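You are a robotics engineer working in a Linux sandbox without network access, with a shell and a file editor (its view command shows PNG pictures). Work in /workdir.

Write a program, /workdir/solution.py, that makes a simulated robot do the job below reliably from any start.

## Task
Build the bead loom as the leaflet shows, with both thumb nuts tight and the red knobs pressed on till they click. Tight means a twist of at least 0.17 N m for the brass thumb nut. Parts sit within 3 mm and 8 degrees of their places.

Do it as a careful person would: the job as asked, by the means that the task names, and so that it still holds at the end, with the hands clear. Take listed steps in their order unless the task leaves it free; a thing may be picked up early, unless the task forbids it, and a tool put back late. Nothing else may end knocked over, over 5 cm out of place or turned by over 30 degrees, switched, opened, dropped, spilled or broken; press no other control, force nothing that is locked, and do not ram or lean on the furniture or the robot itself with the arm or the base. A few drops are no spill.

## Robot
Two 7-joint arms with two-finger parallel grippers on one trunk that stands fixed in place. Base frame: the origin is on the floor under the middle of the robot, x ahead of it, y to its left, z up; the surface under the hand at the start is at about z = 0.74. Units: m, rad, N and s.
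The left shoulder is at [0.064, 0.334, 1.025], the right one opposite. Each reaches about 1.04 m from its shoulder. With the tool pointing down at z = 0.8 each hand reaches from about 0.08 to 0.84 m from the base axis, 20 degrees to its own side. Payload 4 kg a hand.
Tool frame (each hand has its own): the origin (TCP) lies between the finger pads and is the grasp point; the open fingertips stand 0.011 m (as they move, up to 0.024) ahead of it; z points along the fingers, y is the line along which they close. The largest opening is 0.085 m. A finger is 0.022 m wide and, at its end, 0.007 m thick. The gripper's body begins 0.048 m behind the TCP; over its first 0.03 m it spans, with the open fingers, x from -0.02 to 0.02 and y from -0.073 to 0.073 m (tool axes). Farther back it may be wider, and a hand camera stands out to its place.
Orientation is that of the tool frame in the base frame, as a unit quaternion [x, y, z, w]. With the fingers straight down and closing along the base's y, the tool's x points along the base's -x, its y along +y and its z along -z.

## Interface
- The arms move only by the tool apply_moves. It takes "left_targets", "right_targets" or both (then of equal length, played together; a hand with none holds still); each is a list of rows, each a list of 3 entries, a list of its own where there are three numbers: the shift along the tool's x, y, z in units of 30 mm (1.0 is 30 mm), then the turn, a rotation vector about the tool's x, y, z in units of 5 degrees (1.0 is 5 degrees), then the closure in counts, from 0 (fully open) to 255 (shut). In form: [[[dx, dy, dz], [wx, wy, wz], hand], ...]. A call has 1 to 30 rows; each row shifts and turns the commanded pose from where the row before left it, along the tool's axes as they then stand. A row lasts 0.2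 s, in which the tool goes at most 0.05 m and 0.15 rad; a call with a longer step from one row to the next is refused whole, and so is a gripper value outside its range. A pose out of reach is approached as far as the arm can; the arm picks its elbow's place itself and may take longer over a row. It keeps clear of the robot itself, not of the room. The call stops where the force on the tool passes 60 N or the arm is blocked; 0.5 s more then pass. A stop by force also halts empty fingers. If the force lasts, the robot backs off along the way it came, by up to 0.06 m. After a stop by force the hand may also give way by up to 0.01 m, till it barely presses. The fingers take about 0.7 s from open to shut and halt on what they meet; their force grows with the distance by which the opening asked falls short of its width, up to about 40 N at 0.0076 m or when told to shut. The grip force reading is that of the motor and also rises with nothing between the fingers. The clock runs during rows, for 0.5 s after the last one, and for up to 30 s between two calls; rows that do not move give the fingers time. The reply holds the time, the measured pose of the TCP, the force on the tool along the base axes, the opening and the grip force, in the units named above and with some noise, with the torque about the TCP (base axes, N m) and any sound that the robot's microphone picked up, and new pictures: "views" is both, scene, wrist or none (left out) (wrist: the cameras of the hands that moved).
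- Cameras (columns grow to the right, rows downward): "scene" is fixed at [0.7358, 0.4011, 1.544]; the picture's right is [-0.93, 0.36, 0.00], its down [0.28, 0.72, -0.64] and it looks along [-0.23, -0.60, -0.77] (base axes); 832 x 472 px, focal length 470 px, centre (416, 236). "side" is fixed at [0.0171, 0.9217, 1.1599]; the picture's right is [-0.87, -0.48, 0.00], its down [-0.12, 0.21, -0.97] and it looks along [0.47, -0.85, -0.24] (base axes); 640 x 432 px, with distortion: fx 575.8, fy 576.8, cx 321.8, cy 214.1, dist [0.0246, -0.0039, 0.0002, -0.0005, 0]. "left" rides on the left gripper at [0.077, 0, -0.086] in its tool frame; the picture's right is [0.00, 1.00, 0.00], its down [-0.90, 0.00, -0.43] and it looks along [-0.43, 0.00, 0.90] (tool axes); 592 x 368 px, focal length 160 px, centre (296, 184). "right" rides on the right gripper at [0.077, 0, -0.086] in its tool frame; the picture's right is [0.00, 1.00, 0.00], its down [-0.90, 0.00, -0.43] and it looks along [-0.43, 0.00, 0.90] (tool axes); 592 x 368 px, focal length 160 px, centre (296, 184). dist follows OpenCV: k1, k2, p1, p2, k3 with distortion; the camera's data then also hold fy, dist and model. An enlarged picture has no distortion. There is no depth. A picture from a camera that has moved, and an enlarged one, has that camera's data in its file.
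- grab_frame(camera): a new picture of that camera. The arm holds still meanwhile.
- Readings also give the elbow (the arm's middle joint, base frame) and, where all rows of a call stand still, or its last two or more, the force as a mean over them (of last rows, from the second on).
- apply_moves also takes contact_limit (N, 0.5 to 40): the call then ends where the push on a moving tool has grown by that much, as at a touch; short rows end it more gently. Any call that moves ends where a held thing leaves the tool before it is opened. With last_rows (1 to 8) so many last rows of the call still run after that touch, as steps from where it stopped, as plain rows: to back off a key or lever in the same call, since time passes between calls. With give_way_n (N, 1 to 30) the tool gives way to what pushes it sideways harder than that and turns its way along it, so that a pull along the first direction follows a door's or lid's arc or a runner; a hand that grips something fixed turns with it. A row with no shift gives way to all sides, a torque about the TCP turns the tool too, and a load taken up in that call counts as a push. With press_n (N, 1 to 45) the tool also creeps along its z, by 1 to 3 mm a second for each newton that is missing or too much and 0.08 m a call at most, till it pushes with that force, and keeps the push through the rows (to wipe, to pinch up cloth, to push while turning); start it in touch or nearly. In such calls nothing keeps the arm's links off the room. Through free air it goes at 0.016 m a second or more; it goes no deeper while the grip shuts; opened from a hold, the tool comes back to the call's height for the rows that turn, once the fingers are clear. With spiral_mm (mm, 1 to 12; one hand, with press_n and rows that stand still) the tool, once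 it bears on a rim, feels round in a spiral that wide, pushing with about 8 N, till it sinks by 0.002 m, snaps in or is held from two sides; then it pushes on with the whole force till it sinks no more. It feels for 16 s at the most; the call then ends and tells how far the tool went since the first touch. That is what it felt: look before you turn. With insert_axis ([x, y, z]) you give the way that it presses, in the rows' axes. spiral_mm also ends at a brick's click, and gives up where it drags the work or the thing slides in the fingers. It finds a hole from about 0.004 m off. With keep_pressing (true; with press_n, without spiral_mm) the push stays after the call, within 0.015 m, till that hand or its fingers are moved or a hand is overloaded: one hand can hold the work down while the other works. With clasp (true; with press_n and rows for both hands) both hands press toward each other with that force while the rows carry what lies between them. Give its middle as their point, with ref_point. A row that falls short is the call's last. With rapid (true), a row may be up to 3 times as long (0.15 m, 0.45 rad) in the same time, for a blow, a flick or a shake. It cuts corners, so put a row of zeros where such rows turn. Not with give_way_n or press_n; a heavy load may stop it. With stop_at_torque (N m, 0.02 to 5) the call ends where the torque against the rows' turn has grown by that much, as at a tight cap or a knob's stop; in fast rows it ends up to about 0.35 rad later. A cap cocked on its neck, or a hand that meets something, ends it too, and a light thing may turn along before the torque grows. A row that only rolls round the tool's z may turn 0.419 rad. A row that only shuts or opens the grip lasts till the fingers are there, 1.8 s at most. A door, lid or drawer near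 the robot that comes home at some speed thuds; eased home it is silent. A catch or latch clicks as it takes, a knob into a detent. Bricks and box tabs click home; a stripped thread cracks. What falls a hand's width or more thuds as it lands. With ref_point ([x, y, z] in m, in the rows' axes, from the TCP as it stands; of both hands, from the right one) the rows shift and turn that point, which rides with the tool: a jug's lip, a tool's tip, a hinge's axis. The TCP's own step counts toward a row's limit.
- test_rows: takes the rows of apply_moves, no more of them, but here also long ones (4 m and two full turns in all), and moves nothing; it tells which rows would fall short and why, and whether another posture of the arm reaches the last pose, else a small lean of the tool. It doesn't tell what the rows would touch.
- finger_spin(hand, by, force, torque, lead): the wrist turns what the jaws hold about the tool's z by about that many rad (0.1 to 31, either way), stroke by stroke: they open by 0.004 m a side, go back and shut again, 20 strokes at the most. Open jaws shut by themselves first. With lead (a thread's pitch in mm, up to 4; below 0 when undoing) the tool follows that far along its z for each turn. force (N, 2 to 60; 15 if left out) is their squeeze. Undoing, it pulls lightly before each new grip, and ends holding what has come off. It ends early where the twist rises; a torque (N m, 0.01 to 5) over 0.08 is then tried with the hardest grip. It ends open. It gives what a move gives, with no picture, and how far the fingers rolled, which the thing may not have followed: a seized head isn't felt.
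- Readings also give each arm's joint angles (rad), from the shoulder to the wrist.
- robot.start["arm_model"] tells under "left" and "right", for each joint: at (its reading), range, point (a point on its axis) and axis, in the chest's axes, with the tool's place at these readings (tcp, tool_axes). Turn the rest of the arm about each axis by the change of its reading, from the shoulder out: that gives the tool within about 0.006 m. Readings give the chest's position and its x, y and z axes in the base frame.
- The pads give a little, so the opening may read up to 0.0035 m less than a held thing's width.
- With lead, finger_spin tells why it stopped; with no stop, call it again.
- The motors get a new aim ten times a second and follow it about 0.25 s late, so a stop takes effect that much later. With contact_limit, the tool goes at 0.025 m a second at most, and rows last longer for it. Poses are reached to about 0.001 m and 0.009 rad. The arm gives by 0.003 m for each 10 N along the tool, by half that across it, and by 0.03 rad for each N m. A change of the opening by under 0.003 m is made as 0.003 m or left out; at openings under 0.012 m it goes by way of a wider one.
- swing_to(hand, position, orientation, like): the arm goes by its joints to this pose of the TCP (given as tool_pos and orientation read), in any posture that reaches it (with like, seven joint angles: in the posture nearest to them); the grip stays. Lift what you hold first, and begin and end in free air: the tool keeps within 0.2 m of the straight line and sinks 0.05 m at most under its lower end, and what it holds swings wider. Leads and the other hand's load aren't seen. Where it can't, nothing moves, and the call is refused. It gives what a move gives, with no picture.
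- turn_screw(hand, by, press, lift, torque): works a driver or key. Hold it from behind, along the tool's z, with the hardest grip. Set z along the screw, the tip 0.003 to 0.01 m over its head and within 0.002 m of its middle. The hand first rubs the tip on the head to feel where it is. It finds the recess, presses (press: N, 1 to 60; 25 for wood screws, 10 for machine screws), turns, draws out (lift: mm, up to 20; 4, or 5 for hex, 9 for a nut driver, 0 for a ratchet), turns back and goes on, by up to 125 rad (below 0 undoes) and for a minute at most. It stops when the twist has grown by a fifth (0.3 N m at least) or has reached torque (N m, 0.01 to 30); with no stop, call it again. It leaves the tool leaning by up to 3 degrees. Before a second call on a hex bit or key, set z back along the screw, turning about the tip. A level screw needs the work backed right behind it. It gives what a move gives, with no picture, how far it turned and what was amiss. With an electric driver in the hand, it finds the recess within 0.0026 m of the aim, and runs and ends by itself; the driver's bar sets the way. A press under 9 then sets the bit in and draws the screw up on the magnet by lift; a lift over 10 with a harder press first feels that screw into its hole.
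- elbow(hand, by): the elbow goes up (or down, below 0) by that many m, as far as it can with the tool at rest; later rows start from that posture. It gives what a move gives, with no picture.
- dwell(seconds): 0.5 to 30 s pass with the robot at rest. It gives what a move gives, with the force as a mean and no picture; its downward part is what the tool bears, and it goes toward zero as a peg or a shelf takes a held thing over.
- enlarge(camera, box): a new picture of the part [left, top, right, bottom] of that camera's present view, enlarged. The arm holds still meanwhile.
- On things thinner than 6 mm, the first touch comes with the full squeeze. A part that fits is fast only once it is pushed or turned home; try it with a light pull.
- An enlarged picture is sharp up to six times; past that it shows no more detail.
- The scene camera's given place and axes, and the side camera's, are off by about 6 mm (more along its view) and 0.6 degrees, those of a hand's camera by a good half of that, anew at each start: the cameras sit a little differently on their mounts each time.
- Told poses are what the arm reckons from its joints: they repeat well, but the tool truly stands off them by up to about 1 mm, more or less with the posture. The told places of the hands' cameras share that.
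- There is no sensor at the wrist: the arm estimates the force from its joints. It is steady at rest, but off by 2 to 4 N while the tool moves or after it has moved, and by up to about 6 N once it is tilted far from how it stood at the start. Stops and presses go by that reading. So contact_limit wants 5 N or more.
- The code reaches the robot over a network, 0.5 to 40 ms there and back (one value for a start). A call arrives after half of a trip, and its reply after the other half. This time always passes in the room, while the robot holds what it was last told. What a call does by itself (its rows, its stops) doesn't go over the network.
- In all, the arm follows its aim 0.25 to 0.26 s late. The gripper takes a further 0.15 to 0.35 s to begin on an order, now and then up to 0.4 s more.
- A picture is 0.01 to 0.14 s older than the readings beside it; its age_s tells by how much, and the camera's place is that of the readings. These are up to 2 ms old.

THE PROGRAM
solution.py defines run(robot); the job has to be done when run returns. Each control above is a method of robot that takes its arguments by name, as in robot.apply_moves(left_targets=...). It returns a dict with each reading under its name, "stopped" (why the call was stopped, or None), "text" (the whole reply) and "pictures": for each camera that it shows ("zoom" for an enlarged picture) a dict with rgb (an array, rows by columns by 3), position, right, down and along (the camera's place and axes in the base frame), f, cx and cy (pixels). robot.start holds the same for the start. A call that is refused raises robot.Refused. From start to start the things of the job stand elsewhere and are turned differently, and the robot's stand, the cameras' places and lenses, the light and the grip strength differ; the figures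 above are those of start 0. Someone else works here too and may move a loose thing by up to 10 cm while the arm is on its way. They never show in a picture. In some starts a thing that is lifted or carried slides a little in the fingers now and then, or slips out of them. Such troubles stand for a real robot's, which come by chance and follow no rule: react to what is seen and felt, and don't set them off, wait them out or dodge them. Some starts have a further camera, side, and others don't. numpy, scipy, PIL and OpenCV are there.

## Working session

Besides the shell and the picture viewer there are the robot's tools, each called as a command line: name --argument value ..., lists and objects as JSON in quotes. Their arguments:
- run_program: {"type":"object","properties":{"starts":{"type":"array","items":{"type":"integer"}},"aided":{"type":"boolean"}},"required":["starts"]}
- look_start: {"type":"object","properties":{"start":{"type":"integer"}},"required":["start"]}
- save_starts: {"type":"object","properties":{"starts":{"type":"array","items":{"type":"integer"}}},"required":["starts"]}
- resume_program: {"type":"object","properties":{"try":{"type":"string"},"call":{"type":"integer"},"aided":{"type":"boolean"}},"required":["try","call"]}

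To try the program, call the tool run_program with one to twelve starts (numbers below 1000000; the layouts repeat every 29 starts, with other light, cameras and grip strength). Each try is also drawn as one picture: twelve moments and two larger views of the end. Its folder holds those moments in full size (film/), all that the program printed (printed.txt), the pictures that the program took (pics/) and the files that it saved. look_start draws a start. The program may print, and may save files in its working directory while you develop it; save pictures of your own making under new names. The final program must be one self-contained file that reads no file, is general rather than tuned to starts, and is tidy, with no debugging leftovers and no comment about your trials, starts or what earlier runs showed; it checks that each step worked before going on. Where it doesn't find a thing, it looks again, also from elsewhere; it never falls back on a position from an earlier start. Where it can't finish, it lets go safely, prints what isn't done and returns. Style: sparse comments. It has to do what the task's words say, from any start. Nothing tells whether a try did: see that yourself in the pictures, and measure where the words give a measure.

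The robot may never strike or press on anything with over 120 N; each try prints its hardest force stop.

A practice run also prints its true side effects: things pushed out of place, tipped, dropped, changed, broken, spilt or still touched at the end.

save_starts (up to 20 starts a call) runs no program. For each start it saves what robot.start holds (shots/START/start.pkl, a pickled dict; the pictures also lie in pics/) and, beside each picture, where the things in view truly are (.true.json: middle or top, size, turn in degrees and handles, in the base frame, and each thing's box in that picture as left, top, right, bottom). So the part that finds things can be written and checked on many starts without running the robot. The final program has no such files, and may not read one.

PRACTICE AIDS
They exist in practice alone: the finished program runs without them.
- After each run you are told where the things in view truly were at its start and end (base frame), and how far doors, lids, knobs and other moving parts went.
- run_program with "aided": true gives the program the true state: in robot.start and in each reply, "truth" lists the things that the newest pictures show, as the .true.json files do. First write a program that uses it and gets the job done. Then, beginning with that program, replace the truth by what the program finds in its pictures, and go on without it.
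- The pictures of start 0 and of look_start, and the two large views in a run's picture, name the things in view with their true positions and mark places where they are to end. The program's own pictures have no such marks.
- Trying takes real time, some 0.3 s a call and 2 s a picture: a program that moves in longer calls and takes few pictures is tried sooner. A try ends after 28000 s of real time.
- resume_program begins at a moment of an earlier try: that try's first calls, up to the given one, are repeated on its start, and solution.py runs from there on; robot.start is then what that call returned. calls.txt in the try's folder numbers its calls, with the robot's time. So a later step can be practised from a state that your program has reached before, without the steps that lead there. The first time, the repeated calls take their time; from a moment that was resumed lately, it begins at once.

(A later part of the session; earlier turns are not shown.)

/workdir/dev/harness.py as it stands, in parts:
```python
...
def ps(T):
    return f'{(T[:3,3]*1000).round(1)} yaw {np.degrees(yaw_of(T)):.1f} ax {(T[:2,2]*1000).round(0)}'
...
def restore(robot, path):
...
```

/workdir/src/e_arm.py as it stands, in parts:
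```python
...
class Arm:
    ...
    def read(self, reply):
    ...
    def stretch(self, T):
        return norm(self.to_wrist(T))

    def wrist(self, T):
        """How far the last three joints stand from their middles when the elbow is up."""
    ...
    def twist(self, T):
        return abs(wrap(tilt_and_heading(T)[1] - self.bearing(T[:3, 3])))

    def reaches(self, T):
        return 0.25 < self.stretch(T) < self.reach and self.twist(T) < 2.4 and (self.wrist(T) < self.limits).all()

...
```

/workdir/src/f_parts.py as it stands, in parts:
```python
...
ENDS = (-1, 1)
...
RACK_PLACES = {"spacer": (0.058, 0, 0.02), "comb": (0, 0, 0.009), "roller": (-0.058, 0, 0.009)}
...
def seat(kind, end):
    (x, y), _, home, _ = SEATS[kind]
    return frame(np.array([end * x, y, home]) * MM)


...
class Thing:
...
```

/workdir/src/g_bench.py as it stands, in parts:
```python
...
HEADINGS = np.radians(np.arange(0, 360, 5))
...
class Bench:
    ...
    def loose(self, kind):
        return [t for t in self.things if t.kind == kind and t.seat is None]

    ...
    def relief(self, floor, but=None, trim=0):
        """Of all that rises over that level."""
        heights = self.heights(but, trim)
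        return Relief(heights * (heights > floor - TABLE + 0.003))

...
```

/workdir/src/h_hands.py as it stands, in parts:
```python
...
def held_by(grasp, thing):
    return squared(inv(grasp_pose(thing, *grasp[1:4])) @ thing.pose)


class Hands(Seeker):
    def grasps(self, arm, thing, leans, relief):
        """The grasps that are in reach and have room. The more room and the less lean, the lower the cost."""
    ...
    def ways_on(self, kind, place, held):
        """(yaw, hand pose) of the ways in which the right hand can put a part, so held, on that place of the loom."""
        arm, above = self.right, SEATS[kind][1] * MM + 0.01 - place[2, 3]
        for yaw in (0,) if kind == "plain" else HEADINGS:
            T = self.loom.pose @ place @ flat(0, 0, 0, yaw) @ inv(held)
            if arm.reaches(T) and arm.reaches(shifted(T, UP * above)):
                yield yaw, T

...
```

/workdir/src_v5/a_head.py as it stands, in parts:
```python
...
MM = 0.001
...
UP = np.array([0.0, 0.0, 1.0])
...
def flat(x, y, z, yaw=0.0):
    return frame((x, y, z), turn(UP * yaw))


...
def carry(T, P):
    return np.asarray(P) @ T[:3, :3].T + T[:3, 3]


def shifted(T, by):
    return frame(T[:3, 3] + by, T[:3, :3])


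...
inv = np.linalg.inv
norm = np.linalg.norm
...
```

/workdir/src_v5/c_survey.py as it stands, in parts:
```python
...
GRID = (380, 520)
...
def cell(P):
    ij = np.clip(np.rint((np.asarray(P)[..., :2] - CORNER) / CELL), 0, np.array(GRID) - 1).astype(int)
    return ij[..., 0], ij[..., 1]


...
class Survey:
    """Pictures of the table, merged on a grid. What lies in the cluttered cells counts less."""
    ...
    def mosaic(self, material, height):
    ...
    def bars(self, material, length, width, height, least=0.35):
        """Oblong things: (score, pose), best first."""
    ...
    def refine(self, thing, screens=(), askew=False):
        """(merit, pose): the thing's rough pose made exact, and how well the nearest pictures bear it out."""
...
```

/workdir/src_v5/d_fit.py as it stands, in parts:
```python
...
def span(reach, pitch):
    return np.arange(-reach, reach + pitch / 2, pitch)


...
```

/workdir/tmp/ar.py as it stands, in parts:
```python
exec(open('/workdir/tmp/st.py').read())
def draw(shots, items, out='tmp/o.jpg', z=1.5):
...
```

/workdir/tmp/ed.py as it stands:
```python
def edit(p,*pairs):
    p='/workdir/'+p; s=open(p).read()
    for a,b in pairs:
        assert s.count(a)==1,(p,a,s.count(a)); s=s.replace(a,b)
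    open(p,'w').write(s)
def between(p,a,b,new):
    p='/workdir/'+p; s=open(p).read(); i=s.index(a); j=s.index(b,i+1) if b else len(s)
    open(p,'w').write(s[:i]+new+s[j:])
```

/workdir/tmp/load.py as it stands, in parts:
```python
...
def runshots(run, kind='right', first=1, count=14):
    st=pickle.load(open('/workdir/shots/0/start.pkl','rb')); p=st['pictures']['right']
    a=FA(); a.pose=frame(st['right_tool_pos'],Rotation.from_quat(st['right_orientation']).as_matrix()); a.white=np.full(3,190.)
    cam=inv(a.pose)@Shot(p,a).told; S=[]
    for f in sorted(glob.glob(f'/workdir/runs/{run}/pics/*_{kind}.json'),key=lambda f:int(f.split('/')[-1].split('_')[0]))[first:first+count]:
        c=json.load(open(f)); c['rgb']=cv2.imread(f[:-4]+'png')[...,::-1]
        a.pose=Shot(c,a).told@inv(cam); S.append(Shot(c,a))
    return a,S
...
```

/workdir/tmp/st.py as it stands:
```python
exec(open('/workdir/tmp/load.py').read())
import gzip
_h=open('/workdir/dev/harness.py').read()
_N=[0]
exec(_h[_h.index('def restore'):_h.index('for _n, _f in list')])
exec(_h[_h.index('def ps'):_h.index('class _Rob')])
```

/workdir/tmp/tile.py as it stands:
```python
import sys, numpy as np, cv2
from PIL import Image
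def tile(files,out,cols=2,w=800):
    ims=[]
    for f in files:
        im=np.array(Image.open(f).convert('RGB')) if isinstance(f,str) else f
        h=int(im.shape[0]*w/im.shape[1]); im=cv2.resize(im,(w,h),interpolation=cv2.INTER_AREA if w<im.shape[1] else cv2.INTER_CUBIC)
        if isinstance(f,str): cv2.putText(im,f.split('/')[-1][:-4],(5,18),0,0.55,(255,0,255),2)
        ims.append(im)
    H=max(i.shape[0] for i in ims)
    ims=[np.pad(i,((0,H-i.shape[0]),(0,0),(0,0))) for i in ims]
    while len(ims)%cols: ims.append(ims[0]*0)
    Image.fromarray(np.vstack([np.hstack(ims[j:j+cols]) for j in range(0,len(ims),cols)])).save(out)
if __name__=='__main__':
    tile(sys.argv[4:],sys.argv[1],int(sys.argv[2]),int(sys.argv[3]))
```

```bash
cd /workdir; awk -F'[][]' '$2>=86 && $2<=149' runs/043_start86/log.txt | cut -c1-200 | head -40; cat > tmp/q.py <<'E'
exec(open('tmp/st.py').read())
b=restore(None,'runs/043_start86/state_0087_step.pkl'); t=b.loose('spacer')[0]; a=b.right
print(a.reach,a.shoulder)
G=sorted(b.grasps(a,t,span(1.0,.125),b.relief(t.underside,t)))
for g in G[:12]: print(np.round(g,2), len(list(b.ways_on('spacer',seat('spacer',1),held_by(g,t)))))
held=held_by(G[0],t)
for yaw in HEADINGS[::4]:
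    T = b.loom.pose @ seat('spacer',1) @ flat(0, 0, 0, yaw) @ inv(held)
    print(round(np.degrees(yaw)), round(a.stretch(T),3), round(a.twist(T),2), a.wrist(T).round(2), a.reaches(T), a.reaches(shifted(T,UP*.12)))
E
python3 tmp/q.py
```

```text
[87]   -> spacer[ 613. -171.  792.]
[87] step spacer 1
[87]  put_on spacer 1
[87]   fetch spacer
[87]    ferry spacer[ 905. -842.  800.] ()
[87]     -> False
[87]    !!! Lost the spacer cannot be picked up
[87] take_in the spacer cannot be picked up
[87] get_clear spacer
[88] find rack[ 903. -900.  750.] 0
[88]  look_around .. 0.17
[96]   truth
[96]  identify  rack[ 903. -900.  750.]
[96]   leads  rack[ 903. -900.  750.]
[96]     fit rack #44 share 0.62 n 84 [ 639.3 -361.8  740.2] yaw 167.9 ax [0. 0.] d [-3.07 -3.76  0.02] [  0.  -0. -92.]
[96]     -> (0.006783,rack[ 639. -362.  750.])
[96]     fit rack #45 share 0.41 n 245 [ 905.9 -900.7  738.9] yaw 90.1 ax [-0.  0.] d [ 1.28  0.13 -1.26] [-0.  0. -5.]
[96]     -> (0.1694,rack[ 906. -901.  749.])
[96]   look_around .. 0.11
[104]    truth
[104]    fit rack #47 share 0.46 n 251 [ 906.7 -900.6  737.7] yaw 90.0 ax [-0.  0.] d [ 0.08 -0.85 -1.19] [-0.  0. 10.]
[104]    fit rack #48 share 0.43 n 251 [ 906.5 -900.6  738.4] yaw 90.1 ax [-0.  0.] d [ 0.33 -0.53 -1.82] [-0.  0. -3.]
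[104]    -> (0.1985,rack[ 907. -901.  748.])
[104]   -> False
[104]  scan 0
[133]  identify  rack[ 903. -900.  750.]
[133]   leads  rack[ 903. -900.  750.]
[133]     fit rack #49 share 0.44 n 491 [ 904.  -908.8  739.7] yaw 91.8 ax [-0.  0.] d [-0.82 -0.11 -0.46] [ -0.   0. -16.]
[133]     -> (0.2739,rack[ 904. -909.  750.])
[133]     fit rack #50 share 0.41 n 479 [ 952.2 -873.6  740.2] yaw 152.9 ax [ 0. -0.] d [ 2.05 -2.5   0.03] [ 0. -0. 40.]
[133]     -> (0.3682,rack[ 952. -874.  750.])
[133]   look_around .. 0.11
[141]    truth
[141]    fit rack #52 share 0.29 n 153 [ 961.8 -871.2  740.5] yaw 157.7 ax [ 0. -0.] d [ 0.42 -0.97  0.31] [-0. -0. 12.]
[141]    fit rack #53 share 0.23 n 123 [ 959.9 -876.6  740.2] yaw 151.5 ax [-0. -0.] d [-0.09 -0.68  0.03] [-0.  0. 15.]
[141]    -> (0.0839,rack[ 962. -871.  751.])
[141]   look_around .. 0.11
[149]    truth
[149]    fit rack #55 share 0.33 n 248 [ 906.6 -900.9  738.4] yaw 90.3 ax [-0.  0.] d [-0.16 -0.67 -1.37] [-0.  0. -2.]
[149]    fit rack #56 share 0.28 n 247 [ 906.2 -901.   738.2] yaw 89.8 ax [-0.  0.] d [ 0.15 -0.72 -2.01] [-0.  0. -4.]
0.7192478732867956 [ 0.06  -0.33   1.025]
[7.76 5.76 1.   0.   0.01 0.02] 10
[8.43 5.67 1.   0.   0.01 0.01] 10
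[9.19 5.76 1.   0.   0.01 0.02] 10
[9.19 5.67 1.   0.   0.01 0.02] 10
0 0.394 0.63 [1.96 0.89 2.88] False False
20 0.329 0.27 [2.63 0.96 3.11] False False
40 0.313 0.08 [2.99 1.   3.14] False False
60 0.354 0.44 [2.33 0.91 3.04] False False
80 0.432 0.79 [1.68 0.92 2.74] False True
100 0.525 1.14 [1.2  1.12 2.49] False True
120 0.617 1.49 [0.92 1.43 2.36] True True
140 0.7 1.84 [0.77 1.82 2.28] True False
160 0.767 2.19 [0.75 2.26 2.2 ] False False
180 0.816 2.53 [0.55 2.41 2.48] False False
200 0.844 2.88 [0.26 2.51 2.83] False False
220 0.851 3.06 [0.08 2.53 3.05] False False
240 0.834 2.72 [0.4  2.47 2.66] False False
260 0.796 2.38 [0.65 2.35 2.34] False False
280 0.739 2.03 [0.81 2.18 2.1 ] False False
300 0.664 1.68 [0.82 1.63 2.32] True True
320 0.576 1.33 [1.03 1.28 2.4 ] False True
340 0.482 0.98 [1.39 1.01 2.59] False True
```

```bash
cd /workdir && cat > tmp/q.py <<'E'
exec(open('tmp/st.py').read())
r='043_start86'
b=restore(None,f'runs/{r}/state_*_prepare.pkl'); a,S=runshots(r); a.mount=b.right.mount; a.white=b.right.white
sv=Survey(S,np.zeros(GRID,bool)); print(np.round(sv.whites)[::3])
for s,p in sv.bars('oak',.17,.046,.02,.1): print(round(s,2),ps(p),round(sv.refine(Thing('rack',p))[0],2))
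m=lambda k:cv2.cvtColor((sv.mosaic(k,.02)*255).astype(np.uint8)[::-1,::-1],cv2.COLOR_GRAY2RGB)
tile([m('oak'),m('pine'),m('table'),S[1].rgb,S[6].rgb,S[12].rgb],'tmp/o.jpg',3,500)
E
python3 tmp/q.py
```

```text
[[203. 201. 191.]
 [185. 182. 173.]
 [204. 199. 186.]
 [224. 218. 206.]
 [200. 198. 189.]]
0.62 [ 612.5 -355.   740. ] yaw 163.8 ax [0. 0.] 0.78
0.61 [ 902.5 -900.   740. ] yaw 88.0 ax [0. 0.] 0.35
0.6 [672.5  85.  740. ] yaw 179.0 ax [0. 0.] 0.67
0.5 [725.   82.5 740. ] yaw 0.0 ax [0. 0.] 0.45
0.49 [ 945. -870.  740.] yaw 151.7 ax [0. 0.] 0.35
0.46 [ 662.5 -367.5  740. ] yaw 166.8 ax [0. 0.] 0.44
0.41 [ 900. -845.  740.] yaw 160.8 ax [0. 0.] 0.38
0.38 [620.   87.5 740. ] yaw 175.9 ax [0. 0.] 0.29
```

View /workdir/tmp/o.jpg

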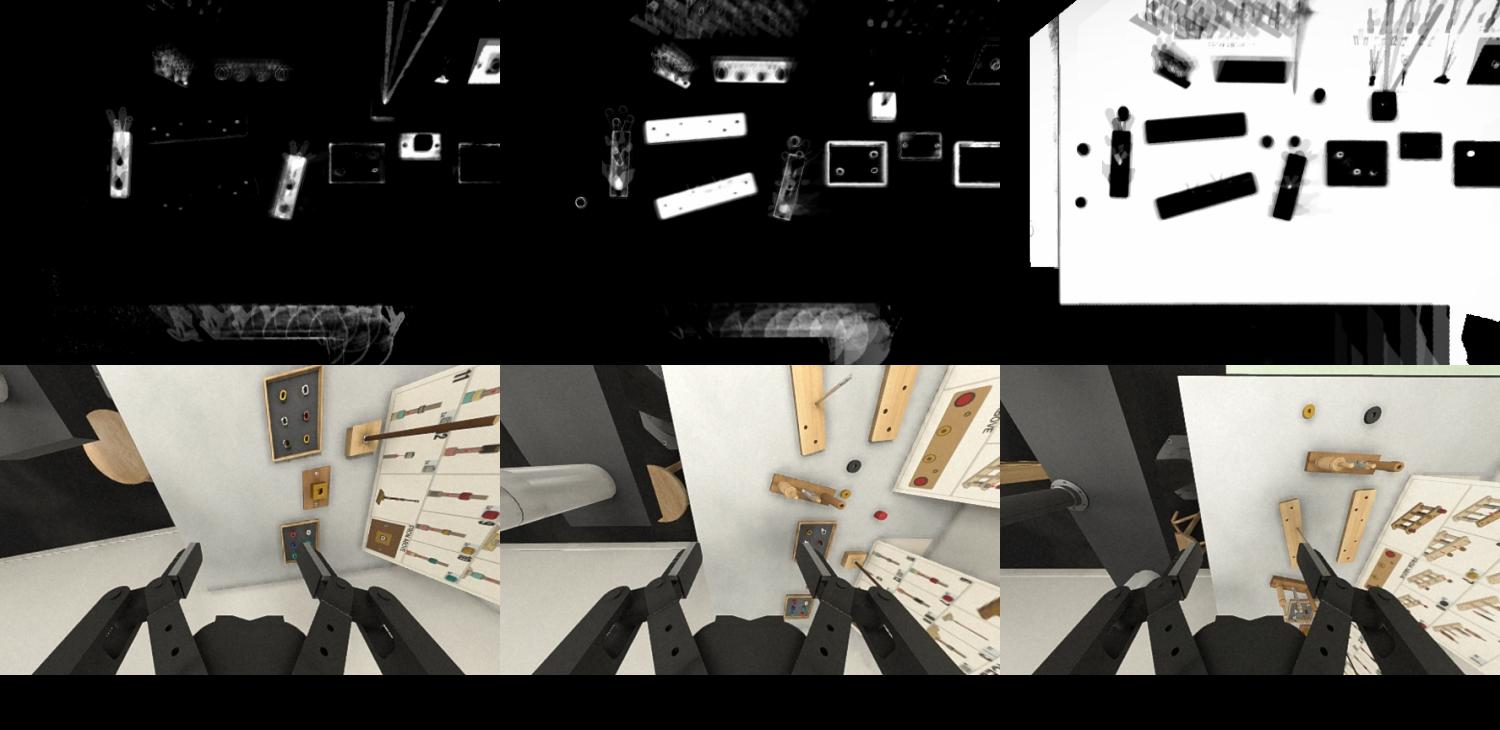

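```bash
cd /workdir && cat > tmp/e1.py <<'E'
exec(open('/workdir/tmp/ed.py').read())
between('src/c_survey.py','        core, rim = distance','    def rounds','''        core, rim = (np.float32(mask / mask.sum()) for mask in (distance < -MM, np.abs(distance - 9 * MM) < 3 * MM))
        return (self.interest * cv2.filter2D(inside, -1, core, borderType=cv2.BORDER_CONSTANT)
                * cv2.filter2D(around, -1, rim))

''')
E
python3 tmp/e1.py; cat tmp/lay.py | head -12; cat > tmp/racks.py <<'E'
exec(open('tmp/st.py').read())
from lay import truth
for f in sorted(glob.glob('runs/0[34]*/state_*_prepare.pkl'))[int(sys.argv[1])::2]:
    r=f.split('/')[1]
    b=restore(None,f); a,S=runshots(r); a.mount=b.right.mount; a.white=b.right.white
    sv=Survey(S,np.zeros(GRID,bool)); o=[]; seen=[]; oak=sv.mosaic('oak',.07)
    for s,p in sv.bars('oak',.17,.046,.02,.2):
        if any(norm(p[:2,3]-q[:2,3])<.13 for q in seen) or len(seen)>3: continue
        seen.append(p); o.append('%.2f*%.2f'%(s,sv.refine(Thing('rack',p))[0])+(str([round(float(oak[cell(carry(p,(e*.058,0,0)))]),1) for e in ENDS]) if len(seen)<3 else ''))
    o.append('| pine'); seen=[]
    for s,p in sv.bars('pine',.26,.056,.012,.2)[:4]:
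        o.append(('d' if any(norm(p[:2,3]-q[:2,3])<.2 and abs((p[:3,3]-q[:3,3])@q[:3,1])<.03 for q in seen) else '')+'%.2f'%s); seen.append(p)
    print(r[:3],r[9:],*o,flush=True)
E
(python3 tmp/racks.py 0 > tmp/r0.txt & python3 tmp/racks.py 1 > tmp/r1.txt; wait); cat tmp/r0.txt tmp/r1.txt
```

```text
import json,glob,numpy as np,cv2,collections
from PIL import Image
def truth(i):
    T={}
    for f in glob.glob(f'/workdir/shots/{i}/pics/*.true.json'):
        for t in json.load(open(f))['things']:
            c=t.get('centre') or t.get('top')
            T[(t['name'],tuple(c))]=t
    return list(T.values())
if __name__=='__main__':
    ims=[];sz=collections.defaultdict(set)
    for i in range(29):
030 10 0.65*0.82[0.0, 1.0] 0.62*0.76[0.3, 0.9] 0.35*0.32 | pine 0.98 0.96 d0.64 d0.63
030 18 0.64*0.84[0.0, 1.0] 0.63*0.82[0.0, 1.0] 0.37*0.40 | pine 0.98 0.97 d0.66 d0.63
030 20 0.67*0.73[0.4, 0.7] 0.66*0.80[0.2, 1.0] 0.35*0.42 | pine 0.98 0.97 d0.64 d0.63
030 23 0.70*0.68[0.9, 0.2] 0.69*0.70[1.0, 0.0] 0.36*0.32 | pine 0.98 0.97 d0.63 d0.63
030 4 0.66*0.78[1.0, 0.0] 0.65*0.80[0.0, 1.0] 0.35*0.40 | pine 0.98 0.97 d0.63 d0.63
030 9 0.67*0.87[0.0, 1.0] 0.59*0.78[0.0, 1.0] 0.34*0.38 | pine 0.99 0.96 d0.70 d0.64
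036 12 0.67*0.79[1.0, 0.1] 0.62*0.76[0.1, 1.0] 0.35*0.37 | pine 0.98 0.96 d0.63 d0.62
036 14 0.65*0.78[0.9, 0.1] 0.63*0.65[1.0, 0.1] 0.37*0.11 | pine 0.99 0.97 d0.65 d0.63
036 16 0.63*0.68[1.0, 0.0] 0.63*0.67[1.0, 0.0] 0.33*0.43 | pine 0.98 0.97 d0.62 d0.62
036 25 0.71*0.79[0.2, 0.9] 0.68*0.69[1.0, 0.1] 0.43*0.10 | pine 0.98 0.96 d0.63 d0.63
036 6 0.68*0.70[0.1, 1.0] 0.67*0.78[1.0, 0.1] 0.43*0.11 | pine 0.98 0.96 d0.65 d0.64
039 1 0.69*0.78[0.0, 0.9] 0.68*0.60[1.0, 0.2] 0.34*0.36 | pine 0.98 0.97 d0.64 d0.63
039 16 0.64*0.76[1.0, 0.0] 0.63*0.67[1.0, 0.0] 0.33*0.31 | pine 0.98 0.97 d0.62 d0.62
039 26 0.66*0.72[1.0, 0.0] 0.57*0.86[0.0, 1.0] 0.35*0.35 | pine 0.98 0.98 d0.65 d0.64
039 8 0.63*0.61[0.0, 1.0] 0.61*0.84[1.0, 0.0] 0.42*0.11 | pine 0.98 0.97 d0.65 d0.64
043 61 0.64*0.82[1.0, 0.0] 0.60*0.78[1.0, 0.0] 0.42*0.13 0.35*0.26 | pine 0.98 0.97 d0.64 d0.62
043 65 0.62*0.79[1.0, 0.0] 0.61*0.79[0.1, 1.0] 0.33*0.31 | pine 0.99 0.98 d0.64 d0.64
043 68 0.64*0.83[0.0, 1.0] 0.61*0.69[0.2, 1.0] 0.34*0.40 | pine 0.98 0.97 d0.64 d0.63
043 77 0.63*0.77[0.8, 0.3] 0.60*0.73[0.9, 0.2] 0.33*0.34 | pine 0.98 0.93 d0.64 d0.63
030 17 0.63*0.73[0.8, 0.0] 0.56*0.81[1.0, 0.1] 0.35*0.42 | pine 0.98 0.97 d0.64 d0.63
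030 19 0.71*0.75[0.9, 0.2] 0.62*0.69[0.9, 0.2] 0.33*0.42 | pine 0.96 0.87 d0.63 d0.61
030 21 0.72*0.80[0.9, 0.0] 0.68*0.84[0.1, 1.0] 0.35*0.39 | pine 0.98 0.97 d0.64 d0.62
030 27 0.68*0.81[1.0, 0.0] 0.65*0.82[0.1, 1.0] 0.36*0.33 | pine 0.98 0.96 d0.63 d0.62
030 7 0.67*0.78[1.0, 0.0] 0.61*0.88[0.2, 1.0] 0.35*0.41 | pine 0.98 0.97 d0.64 d0.63
036 11 0.67*0.80[0.1, 0.7] 0.67*0.58[0.2, 0.8] 0.33*0.24 | pine 0.98 0.97 d0.64 d0.63
036 13 0.67*0.73[0.8, 0.1] 0.56*0.86[1.0, 0.0] 0.32*0.36 | pine 0.88 0.79 d0.59 d0.56
036 15 0.64*0.76[0.0, 0.9] 0.63*0.79[1.0, 0.0] 0.34*0.38 | pine 0.98 0.96 d0.64 d0.63
036 24 0.63*0.74[0.1, 1.0] 0.62*0.71[1.0, 0.0] 0.34*0.31 | pine 0.98 0.97 d0.63 d0.63
036 3 0.64*0.84[1.0, 0.0] 0.63*0.74[1.0, 0.0] 0.44*0.11 | pine 0.98 0.97 d0.63 d0.63
039 0 0.67*0.76[0.8, 0.1] 0.63*0.78[0.1, 0.7] 0.35*0.30 | pine 0.97 0.96 d0.63 d0.63
039 13 0.68*0.72[0.9, 0.1] 0.56*0.87[1.0, 0.0] 0.32*0.34 | pine 0.98 0.85 d0.66 d0.63
039 22 0.71*0.73[0.9, 0.4] 0.66*0.78[0.1, 1.0] 0.34*0.22 | pine 0.98 0.98 d0.65 d0.64
039 6 0.68*0.66[0.0, 1.0] 0.67*0.80[0.1, 1.0] 0.42*0.13 0.36*0.35 | pine 0.98 0.96 d0.65 d0.64
043 60 0.66*0.79[0.1, 0.7] 0.63*0.81[0.9, 0.1] 0.36*0.55 | pine 0.97 0.97 d0.65 d0.63
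043 63 0.62*0.76[0.1, 0.9] 0.60*0.87[1.0, 0.0] 0.43*0.12 | pine 0.97 0.91 d0.63 d0.62
043 67 0.65*0.81[0.0, 1.0] 0.64*0.74[0.0, 1.0] 0.33*0.33 | pine 0.99 0.97 d0.71 d0.64
043 70 0.68*0.72[1.0, 0.1] 0.64*0.76[0.2, 1.0] 0.36*0.45 | pine 0.97 0.96 d0.62 d0.62
043 86 0.62*0.78[1.0, 0.1] 0.60*0.67[1.0, 0.1] 0.48*0.35 0.37*0.43 | pine 0.98 0.97 d0.63 d0.62
```

```bash
cd /workdir && cat > tmp/e1.py <<'E'
exec(open('/workdir/tmp/ed.py').read())
between('src/g_bench.py','        oak = survey.mosaic("oak", 0.07)','    def inspect','''        """Their poses, the surest first. The dark spacer tells the ends apart."""
        oak = survey.mosaic("oak", 0.07)
        found = [(score * survey.refine(Thing("rack", pose))[0], pose)
                 for score, pose in survey.bars("oak", 0.17, 0.046, 0.02)]
        return [max((pose, pose @ flat(0, 0, 0, np.pi)), key=lambda at: oak[cell(carry(at, RACK_PLACES["spacer"]))])
                for merit, pose in sorted(found, key=lambda f: -f[0]) if merit > 0.24]

''')
E
python3 tmp/e1.py; awk -F'[][]' '$2>=780 && $2<=872' runs/043_start63/log.txt | grep -E "truth|right_way|ferry|pick |set_down|!!!|> apply" | cut -c1-230;  awk -F'[][]' '$2>=410 && $2<=480' runs/043_start65/log.txt | grep -E "truth|right_way|ferry|pick |set_down|!!!|> apply" | cut -c1-250; grep -B2 -A6 "fell short" runs/043_start65/log.txt | cut -c1-330 | head -12; awk -F'[][]' '$2>=140 && $2<=260' runs/043_start60/log.txt | grep -E "truth|right_way|ferry|pick |set_down|!!!|> apply" | cut -c1-200
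```

```text
[793]       > apply_moves {} ['DROPPED; the commanded pose is now the measured one'] t 1374.3 [0.7185, -0.0898, 0.7785] F [1.1, -0.7, -1.7] T [0.11, -0.05, -0.14] w 0.0
[793]     !!! Slipped the ratchet disc slipped out of the fingers
[802]   truth ratchet[720, -89, 744]t0
[810]    truth ratchet[720, -89, 744]t0
[810]   right_way_round  disc[720. -88. 744.][-0.  0. -1.] 
[810]    pick right disc[720. -88. 744.] (3.392,0.1745,0.125,0,0.014,0.015)
[841]    ferry disc[ 843. -522.  745.] 
[841]     pick right disc[ 843. -522.  745.] (14.99,0.6981,0.8,0,0.007,0.0025)
[852]     set_down right [ 690.  -400.   740.3] yaw -106.5 ax [-0. -0.]
[854]        > apply_moves {} ['DROPPED; the commanded pose is now the measured one'] t 1489.5 [0.7464, -0.448, 0.9259] F [1.6, -2.7, 1.0] T [0.26, 0.21, 0.03] w 0.0
[854]      !!! Slipped the ratchet disc slipped out of the fingers
[863]   truth parts[621, -483, 758]t0 ratchet[761, -392, 744]t180
[871]    truth ratchet[761, -392, 744]t180
[871]   right_way_round  disc[ 761. -392.  744.] 
[871]    ferry disc[ 761. -392.  744.] ()
[871]    !!! Lost the ratchet disc cannot be picked up
[413]    pick right plain[ 673. -167.  746.] (2.534,1.687,0,0,0.014,0.025)
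[424]       > apply_moves {} ['DROPPED; the commanded pose is now the measured one'] t 743.6 [0.6724, -0.1665, 0.7761] F [0.1, 0.7, 4.9] T [-0.06, 0.09, 0.13] w 0.0
[424]     !!! Slipped the plain side slipped out of the fingers
[425]    > apply_moves {} ['stopped in row 3 (right hand): the held thing left the tool; the commanded pose is now the measured one'] t 744.5 [0.6725, -0.1668, 0.7978] F [-0.1, -1.6, 0.6] T [0.12, -0.11, 0.12] w 0.0
[433]   truth loom[670, -166, 746]t0
[441]    truth loom[670, -166, 746]t0
[441]   right_way_round  plain[ 670. -166.  746.] 
[445]    pick right plain[ 670. -166.  746.] (2.508,1.627,0,0,0.014,0.025)
[463]      > apply_moves {} ['DROPPED; the commanded pose is now the measured one'] t 826.3 [0.4345, -0.238, 0.9123] F [-0.2, -1.6, 1.6] T [0.1, -0.21, 0.14] w 0.0
[463]    !!! Slipped the plain side slipped out of the fingers
[472]   truth comb[425, -148, 792]t0 comb[522, -260, 792]t0 loom[435, -233, 769]t106 loom[463, -213, 801]t0 roller[389, -134, 804]t0 roller[531, -300, 804]t0 spacer[430, -192, 792]t0 spacer[479, -250, 792]t0
[480]    truth comb[425, -148, 792]t0 comb[522, -260, 792]t0 loom[435, -233, 769]t106 loom[463, -213, 801]t0 roller[389, -134, 804]t0 roller[531, -300, 804]t0 spacer[430, -192, 792]t0 spacer[479, -250, 792]t0
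[649]  scan -0.03
[652]     > apply_moves {} ['right hand out of reach, approached as far as the arm can: row 7 (row 7: joint 1 at its end (1 is at the shoulder); short by 0.028 m and 0.07 rad)'] t 1414.5 [0.3777, -0.6095, 1.0312] F [-0.1, -1.0, 0.8] T [0.08, 0.05, 0.25] w 0.0852
[652]   !!! Trouble the arm fell short of a pose
[652] take_in the arm fell short of a pose
[652] get_clear None
[654]  park right
[657] find plain[ 434. -238.  898.] -0.03
[657]  look_around .. 0.17
[665]   truth comb[425, -148, 792]t0 comb[522, -260, 792]t0 loom[435, -233, 769]t106 loom[463, -213, 801]t0 roller[389, -134, 804]t0 roller[531, -300, 804]t0 spacer[430, -192, 792]t0 spacer[479, -250, 792]t0 thumb[422, -435, 745]t0
[665]  identify  plain[ 434. -238.  898.]
[143]      > apply_moves {} ['DROPPED; the commanded pose is now the measured one'] t 239.7 [0.576, -0.4561, 0.8931] F [-0.9, 0.1, -3.1] T [0.05, 0.02, -0.09] w 0.0
[143]    !!! Slipped the comb slipped out of the fingers
[152]   truth barrel[554, -586, 749]t0 comb[555, -451, 801]t28 parts[577, -456, 758]t0 ratchet[738, -450, 744]t0 roller[519, -453, 812]t0
[160]    truth comb[555, -451, 801]t28 parts[577, -456, 758]t0 roller[519, -453, 812]t0
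[168]    truth barrel[554, -586, 749]t0 comb[555, -451, 801]t28 ribbed[600, -586, 748]t0 roller[519, -453, 812]t0
[176]    truth comb[555, -451, 801]t28 roller[519, -453, 812]t0
[213]    truth barrel[554, -586, 749]t0 comb[555, -451, 801]t28 ribbed[600, -586, 748]t0 roller[519, -453, 812]t0
[221]    truth comb[555, -451, 801]t28 parts[577, -456, 758]t0 roller[519, -453, 812]t0
[229]    truth comb[555, -451, 801]t28 ribbed[600, -586, 748]t0
[229]  !!! Trouble the comb was not found
[238]   truth barrel[554, -586, 749]t0 comb[555, -451, 801]t28 loom[635, -272, 746]t0 parts[577, -456, 758]t0 ratchet[738, -450, 744]t0 ribbed[600, -586, 748]t0 roller[519, -453, 812]t0
[246]    truth comb[555, -451, 801]t28 roller[519, -453, 812]t0
[254]    truth barrel[554, -586, 749]t0 comb[555, -451, 801]t28 ribbed[600, -586, 748]t0 roller[519, -453, 812]t0
```

```bash
cd /workdir && ls runs/043_start63 | grep -E "around_c8[67]"; ls runs/043_start65 | grep -E "around_c4[6-9]"; ls runs/043_start60 | grep -E "around_c1[4-6]"; python3 tmp/tile.py tmp/o.jpg 2 750 $(ls runs/043_start63/*around_c8[67]* | head -1) $(ls runs/043_start65/*around_c4[6-9]* | head -2) $(ls runs/043_start60/*around_c1[4-6]* | head -1)
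```

```text
dbg_633_around_c863.jpg
dbg_715_around_c871.jpg
dbg_464_around_c472.jpg
dbg_481_around_c480.jpg
dbg_488_around_c488.jpg
dbg_053_around_c152.jpg
dbg_144_around_c160.jpg
dbg_149_around_c168.jpg
```

View /workdir/tmp/o.jpg

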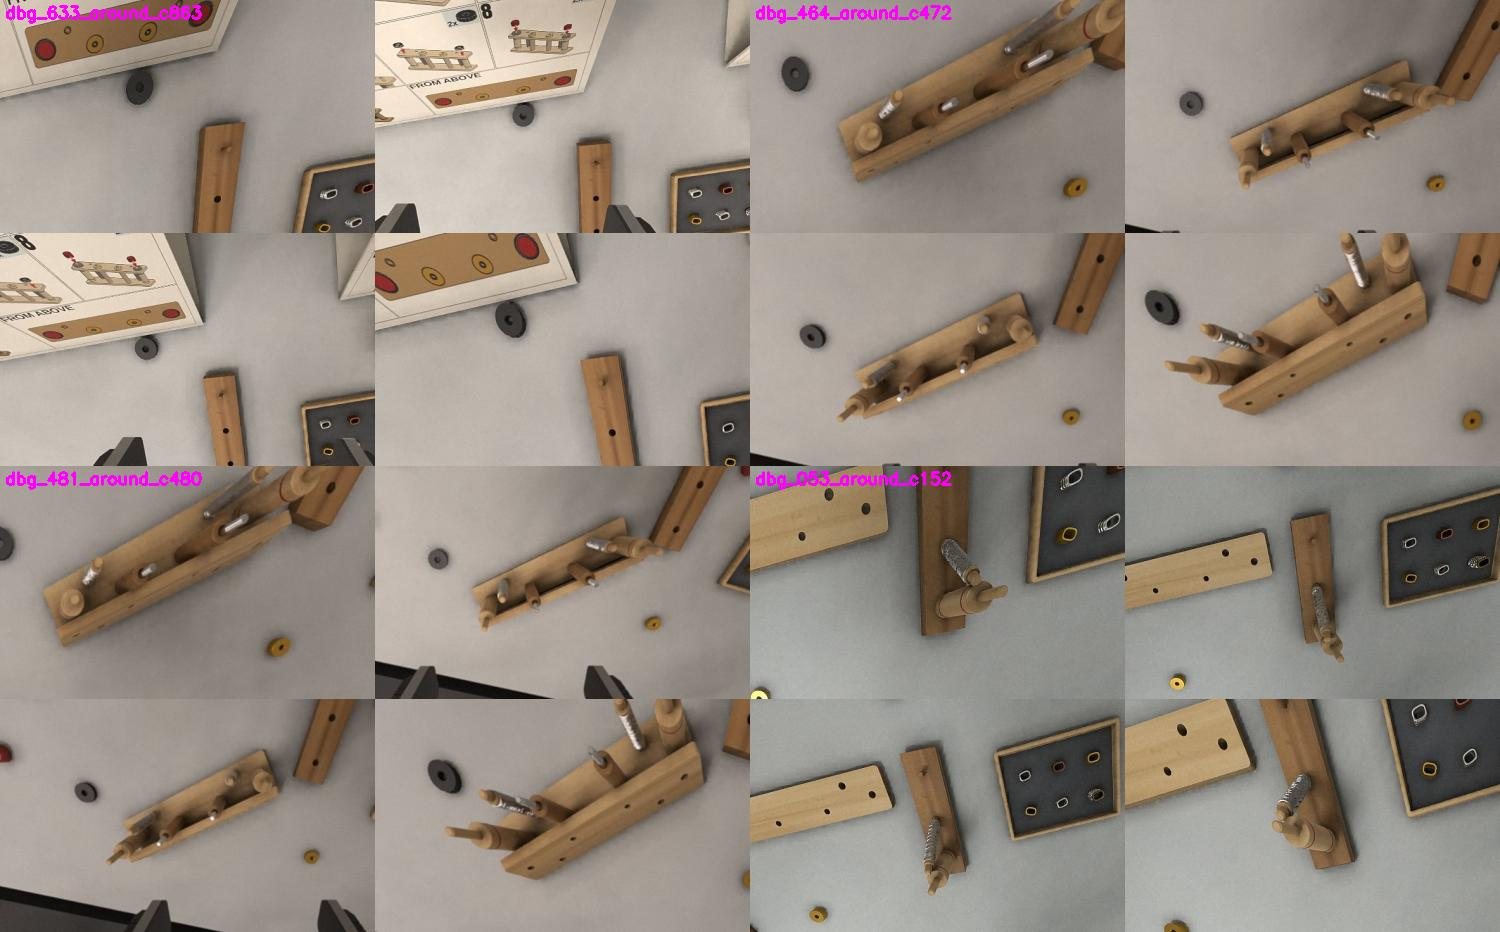

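```bash
cd /workdir && sed -n 1,175p src/d_fit.py
```

```text
# ---------------------------------------------------------------- shapes and edge fitting

ON_TABLE = (5, 5, 0.15, 0.3, 0.3, 30)
ASKEW = (5, 5, 5, 100, 100, 100)


class Body:
    """A part made of upright cylinders (x, y, r, z0, z1, material), slabs (length, width, z0, z1, material)
    and holes (x, y, r, z, material). Given in mm, with the origin under its middle."""

    def __init__(self, cylinders=(), slabs=(), holes=()):
        self.cylinders, self.slabs, self.holes = (
            [tuple(v * MM for v in item[:-1]) + item[-1:] for item in items] for items in (cylinders, slabs, holes))

    def hides(self, eye, P):
        """Which points lie behind the body, seen from the eye."""
        ray = P - eye
        ray[np.abs(ray) < 1e-9] = 1e-9
        hidden = np.zeros(len(P), bool)
        slack = 0.15 * MM

        def between(axis, low, high):
            return np.sort([(low + slack - eye[axis]) / ray[:, axis], (high - slack - eye[axis]) / ray[:, axis]], 0)

        for x, y, r, z0, z1, _ in self.cylinders:
            start = eye[:2] - (x, y)
            a, b = (ray[:, :2] ** 2).sum(1), ray[:, :2] @ start
            root = np.sqrt(np.maximum(b * b - a * (start @ start - (r - slack) ** 2), 0))
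            enter, leave = between(2, z0, z1)
            hidden |= np.maximum(enter, (-b - root) / a).clip(0) < np.minimum(leave, (root - b) / a).clip(None, 1)
        for length, width, z0, z1, _ in self.slabs:
            spans = np.array([between(0, -length / 2, length / 2), between(1, -width / 2, width / 2),
                              between(2, z0, z1)])
            hidden |= spans[:, 0].max(0).clip(0) < spans[:, 1].min(0).clip(None, 1)
        return hidden

    def outline(self, eye):
        """Visible edge points with their tangents, the way out of the material, and the material."""
        edges = []

        def add(P, along, out, material):
            edges.append((P, np.broadcast_to(along, P.shape), np.broadcast_to(out, P.shape),
                          np.full(len(P), material)))

        def spokes(r):
            angle = np.linspace(0, 2 * np.pi, int(24 + r / (0.25 * MM)), endpoint=False)
            return np.stack([np.cos(angle), np.sin(angle), 0 * angle], 1)

        for x, y, r, z0, z1, material in self.cylinders:
            out = spokes(r)
            P = out * r + (x, y, 0)
            facing = ((eye - P) * out).sum(1) > 0
            for z, keep in ((z1, facing != (eye[2] > z1)), (z0, facing != (eye[2] < z0))):
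                add(P[keep] + UP * z, np.cross(UP, out[keep]), out[keep] + UP * np.sign(2 * z - z0 - z1), material)
            away = np.array([eye[0] - x, eye[1] - y, 0])
            if norm(away) > r:
                steep = norm(away) / norm(eye - (x, y, z1))
                heights = np.linspace(z0, z1, int((z1 - z0) * steep / (0.8 * MM)) + 2)[1:-1]
                for side in (-1, 1):
                    out = turn(UP * side * np.arccos(r / norm(away))) @ unit(away)
                    add(out * r + (x, y, 0) + heights[:, None] * UP, UP, out, material)
        for length, width, z0, z1, material in self.slabs:
            for out in np.array([(1.0, 0, 0), (-1, 0, 0), (0, 1, 0), (0, -1, 0)]):
                reach, span = (length / 2, width / 2) if out[0] else (width / 2, length / 2)
                along = np.cross(UP, out)
                steps = np.linspace(7 * MM - span, span - 7 * MM, 24 if out[0] else int(span / (1.5 * MM)))
                P = out * reach + steps[:, None] * along
                add(P + UP * z1, along, out, material)
                if eye @ out - reach > 0.25 * (eye[2] - z1):
                    add(P[::3] + UP * z0, along, out, material)
        for x, y, r, z, material in self.holes:
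            out = spokes(r)
            add(out * r + (x, y, z), np.cross(UP, out), -out, material)
        P, along, out, material = (np.concatenate(column) for column in zip(*edges))
        seen = ~self.hides(eye, P)
        return P[seen], along[seen], out[seen], material[seen]


class Pads:
    """The grey front faces of the open fingers' pads, in the tool frame."""
    FACES = [np.array([(11, 49.15, -26), (11, 49.15, 7.4), (11, 44.05, 7.4), (11, 44.05, -26)]) * (MM, side * MM, MM)
             for side in (-1, 1)]

    def outline(self, eye):
        edges = [(p + t * (q - p), unit(q - p), p + q - 2 * face.mean(0))
                 for face in self.FACES for p, q in zip(face, face[1:]) for t in np.linspace(0.15, 0.85, 20)]
        return *np.array(edges).transpose(1, 0, 2), np.full(len(edges), "steel")


class Trace:
    """A body's outline at some pose in one shot. screens: (body, pose) of what may stand in front of it."""

    def __init__(self, shot, body, pose, screens=()):
        P, along, out, material = body.outline(carry(inv(pose), shot.eye))
        uv = shot.project(carry(pose, P))
        tangent = unit(shot.project(carry(pose, P + 1e-5 * along)) - uv)
        normal = tangent[:, ::-1] * (1, -1)
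        normal *= np.sign(((shot.project(carry(pose, P + 1e-5 * out)) - uv) * normal).sum(1))[:, None]
        seen = shot.shows(uv, 6)
        for screen, at in screens:
            seen &= ~screen.hides(carry(inv(at), shot.eye), carry(inv(at) @ pose, P))
        self.shot, self.P, self.uv = shot, P[seen], uv[seen]
        self.normal, self.material, self.in_view = normal[seen], material[seen], seen.mean()

    def fitting(self, colours):
        match = np.zeros(colours.shape[:-1])
        for material in set(self.material):
            own = self.material == material
            match[own] = likeness(colours[own], self.shot.arm.white, material)
        return match

    def rate(self, poses):
        """Summed edge evidence for each of the poses."""
        view = inv(self.shot.pose) @ poses
        uv = self.shot.pixels(np.einsum("kij,nj->nki", view[:, :3, :3], self.P) + view[:, :3, 3])
        inner, outer = (self.shot.smooth[at[..., 1], at[..., 0]] for at in (
            np.clip(np.rint(uv + side * 2.2 * self.normal[:, None]), 0, self.shot.size - 1).astype(int)
            for side in (-1, 1)))
        contrast = norm(inner - outer, axis=-1)
        return (contrast / (contrast + 20) * (0.3 + 0.7 * self.fitting(inner))).sum(0)

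    def snap(self, reach):
        """Finds the picture's edge within reach pixels of each outline point."""
        steps = np.arange(-reach - 2.5, reach + 2.51, 0.5)
        profile = self.shot.colours(self.uv[:, None] + steps[:, None] * self.normal[:, None])
        slope = norm(profile[:, 6:-2] - profile[:, 2:-6], axis=-1)
        left, mid, right = slope[:, :-2], slope[:, 1:-1], slope[:, 2:]
        steps = steps[5:-5]
        merit = (mid / (mid + 15) * (0.4 + 0.6 * self.fitting(profile[:, :-10]))
                 * (1 - 0.4 * (steps / reach) ** 2) * ((mid >= left) & (mid > right) & (mid > 4)))
        at = np.arange(len(merit)), merit.argmax(1)
        fine = 0.25 * (right[at] - left[at]) / np.maximum(2 * mid[at] - left[at] - right[at], 1e-3)
        self.edge = self.uv + (steps[at[1]] + fine.clip(-0.25, 0.25))[:, None] * self.normal
        self.weight = (merit[at] > 0) * mid[at] / (mid[at] + 8)
        return self

    def miss(self, pose):
        return ((self.shot.project(carry(pose, self.P)) - self.edge) * self.normal).sum(1)

    def found(self, pose):
        slack = max(1, 0.2 * MM * self.shot.f / norm(self.shot.eye - carry(pose, self.P.mean(0))))
        return (np.abs(self.miss(pose)) < slack) * ramp(self.weight, 0.35, 0.55)

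    def weeded(self, pose):
        self.weight = self.weight * (np.abs(self.miss(pose)) < 1)
        return self


def solve(miss, weight, x, spread, width):
    """Robust least squares; x is held to zero by the given spreads."""
    for _ in range(5):
        r = miss(x)
        J = np.stack([(miss(x + d) - r) / 1e-6 for d in 1e-6 * np.eye(len(x))], 1) * spread
        w = weight * np.maximum(1 - (r / width) ** 2, 0) ** 2
        x = x - spread * np.linalg.solve(J.T @ (J * w[:, None]) + np.eye(len(x)), J.T @ (w * r) + x / spread)
    return x


def search(body, pose, shots, steps, screens=(), about=None):
    """The best of the poses that the steps lead to: shifts and turns in the frame about, else in the body's."""
    about = pose if about is None else about
    poses = np.tile(np.eye(4), (len(steps), 1, 1))
    poses[:, :3, 3], poses[:, :3, :3] = steps[:, :3], turn(steps[:, 3:])
    poses = about @ poses @ inv(about) @ pose
    traces = [Trace(shot, body, pose, screens) for shot in shots]
    score = np.concatenate([sum(t.rate(poses[i:i + 500]) for t in traces) for i in range(0, len(poses), 500)])
    return poses[score.argmax()] if score.any() else pose


def span(reach, pitch):
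    return np.arange(-reach, reach + pitch / 2, pitch)


def sweep(x=(0,), y=(0,), z=(0,), roll=(0,), pitch=(0,), yaw=(0,)):
    """All combinations of these shifts (mm) and turns (mrad)."""
```

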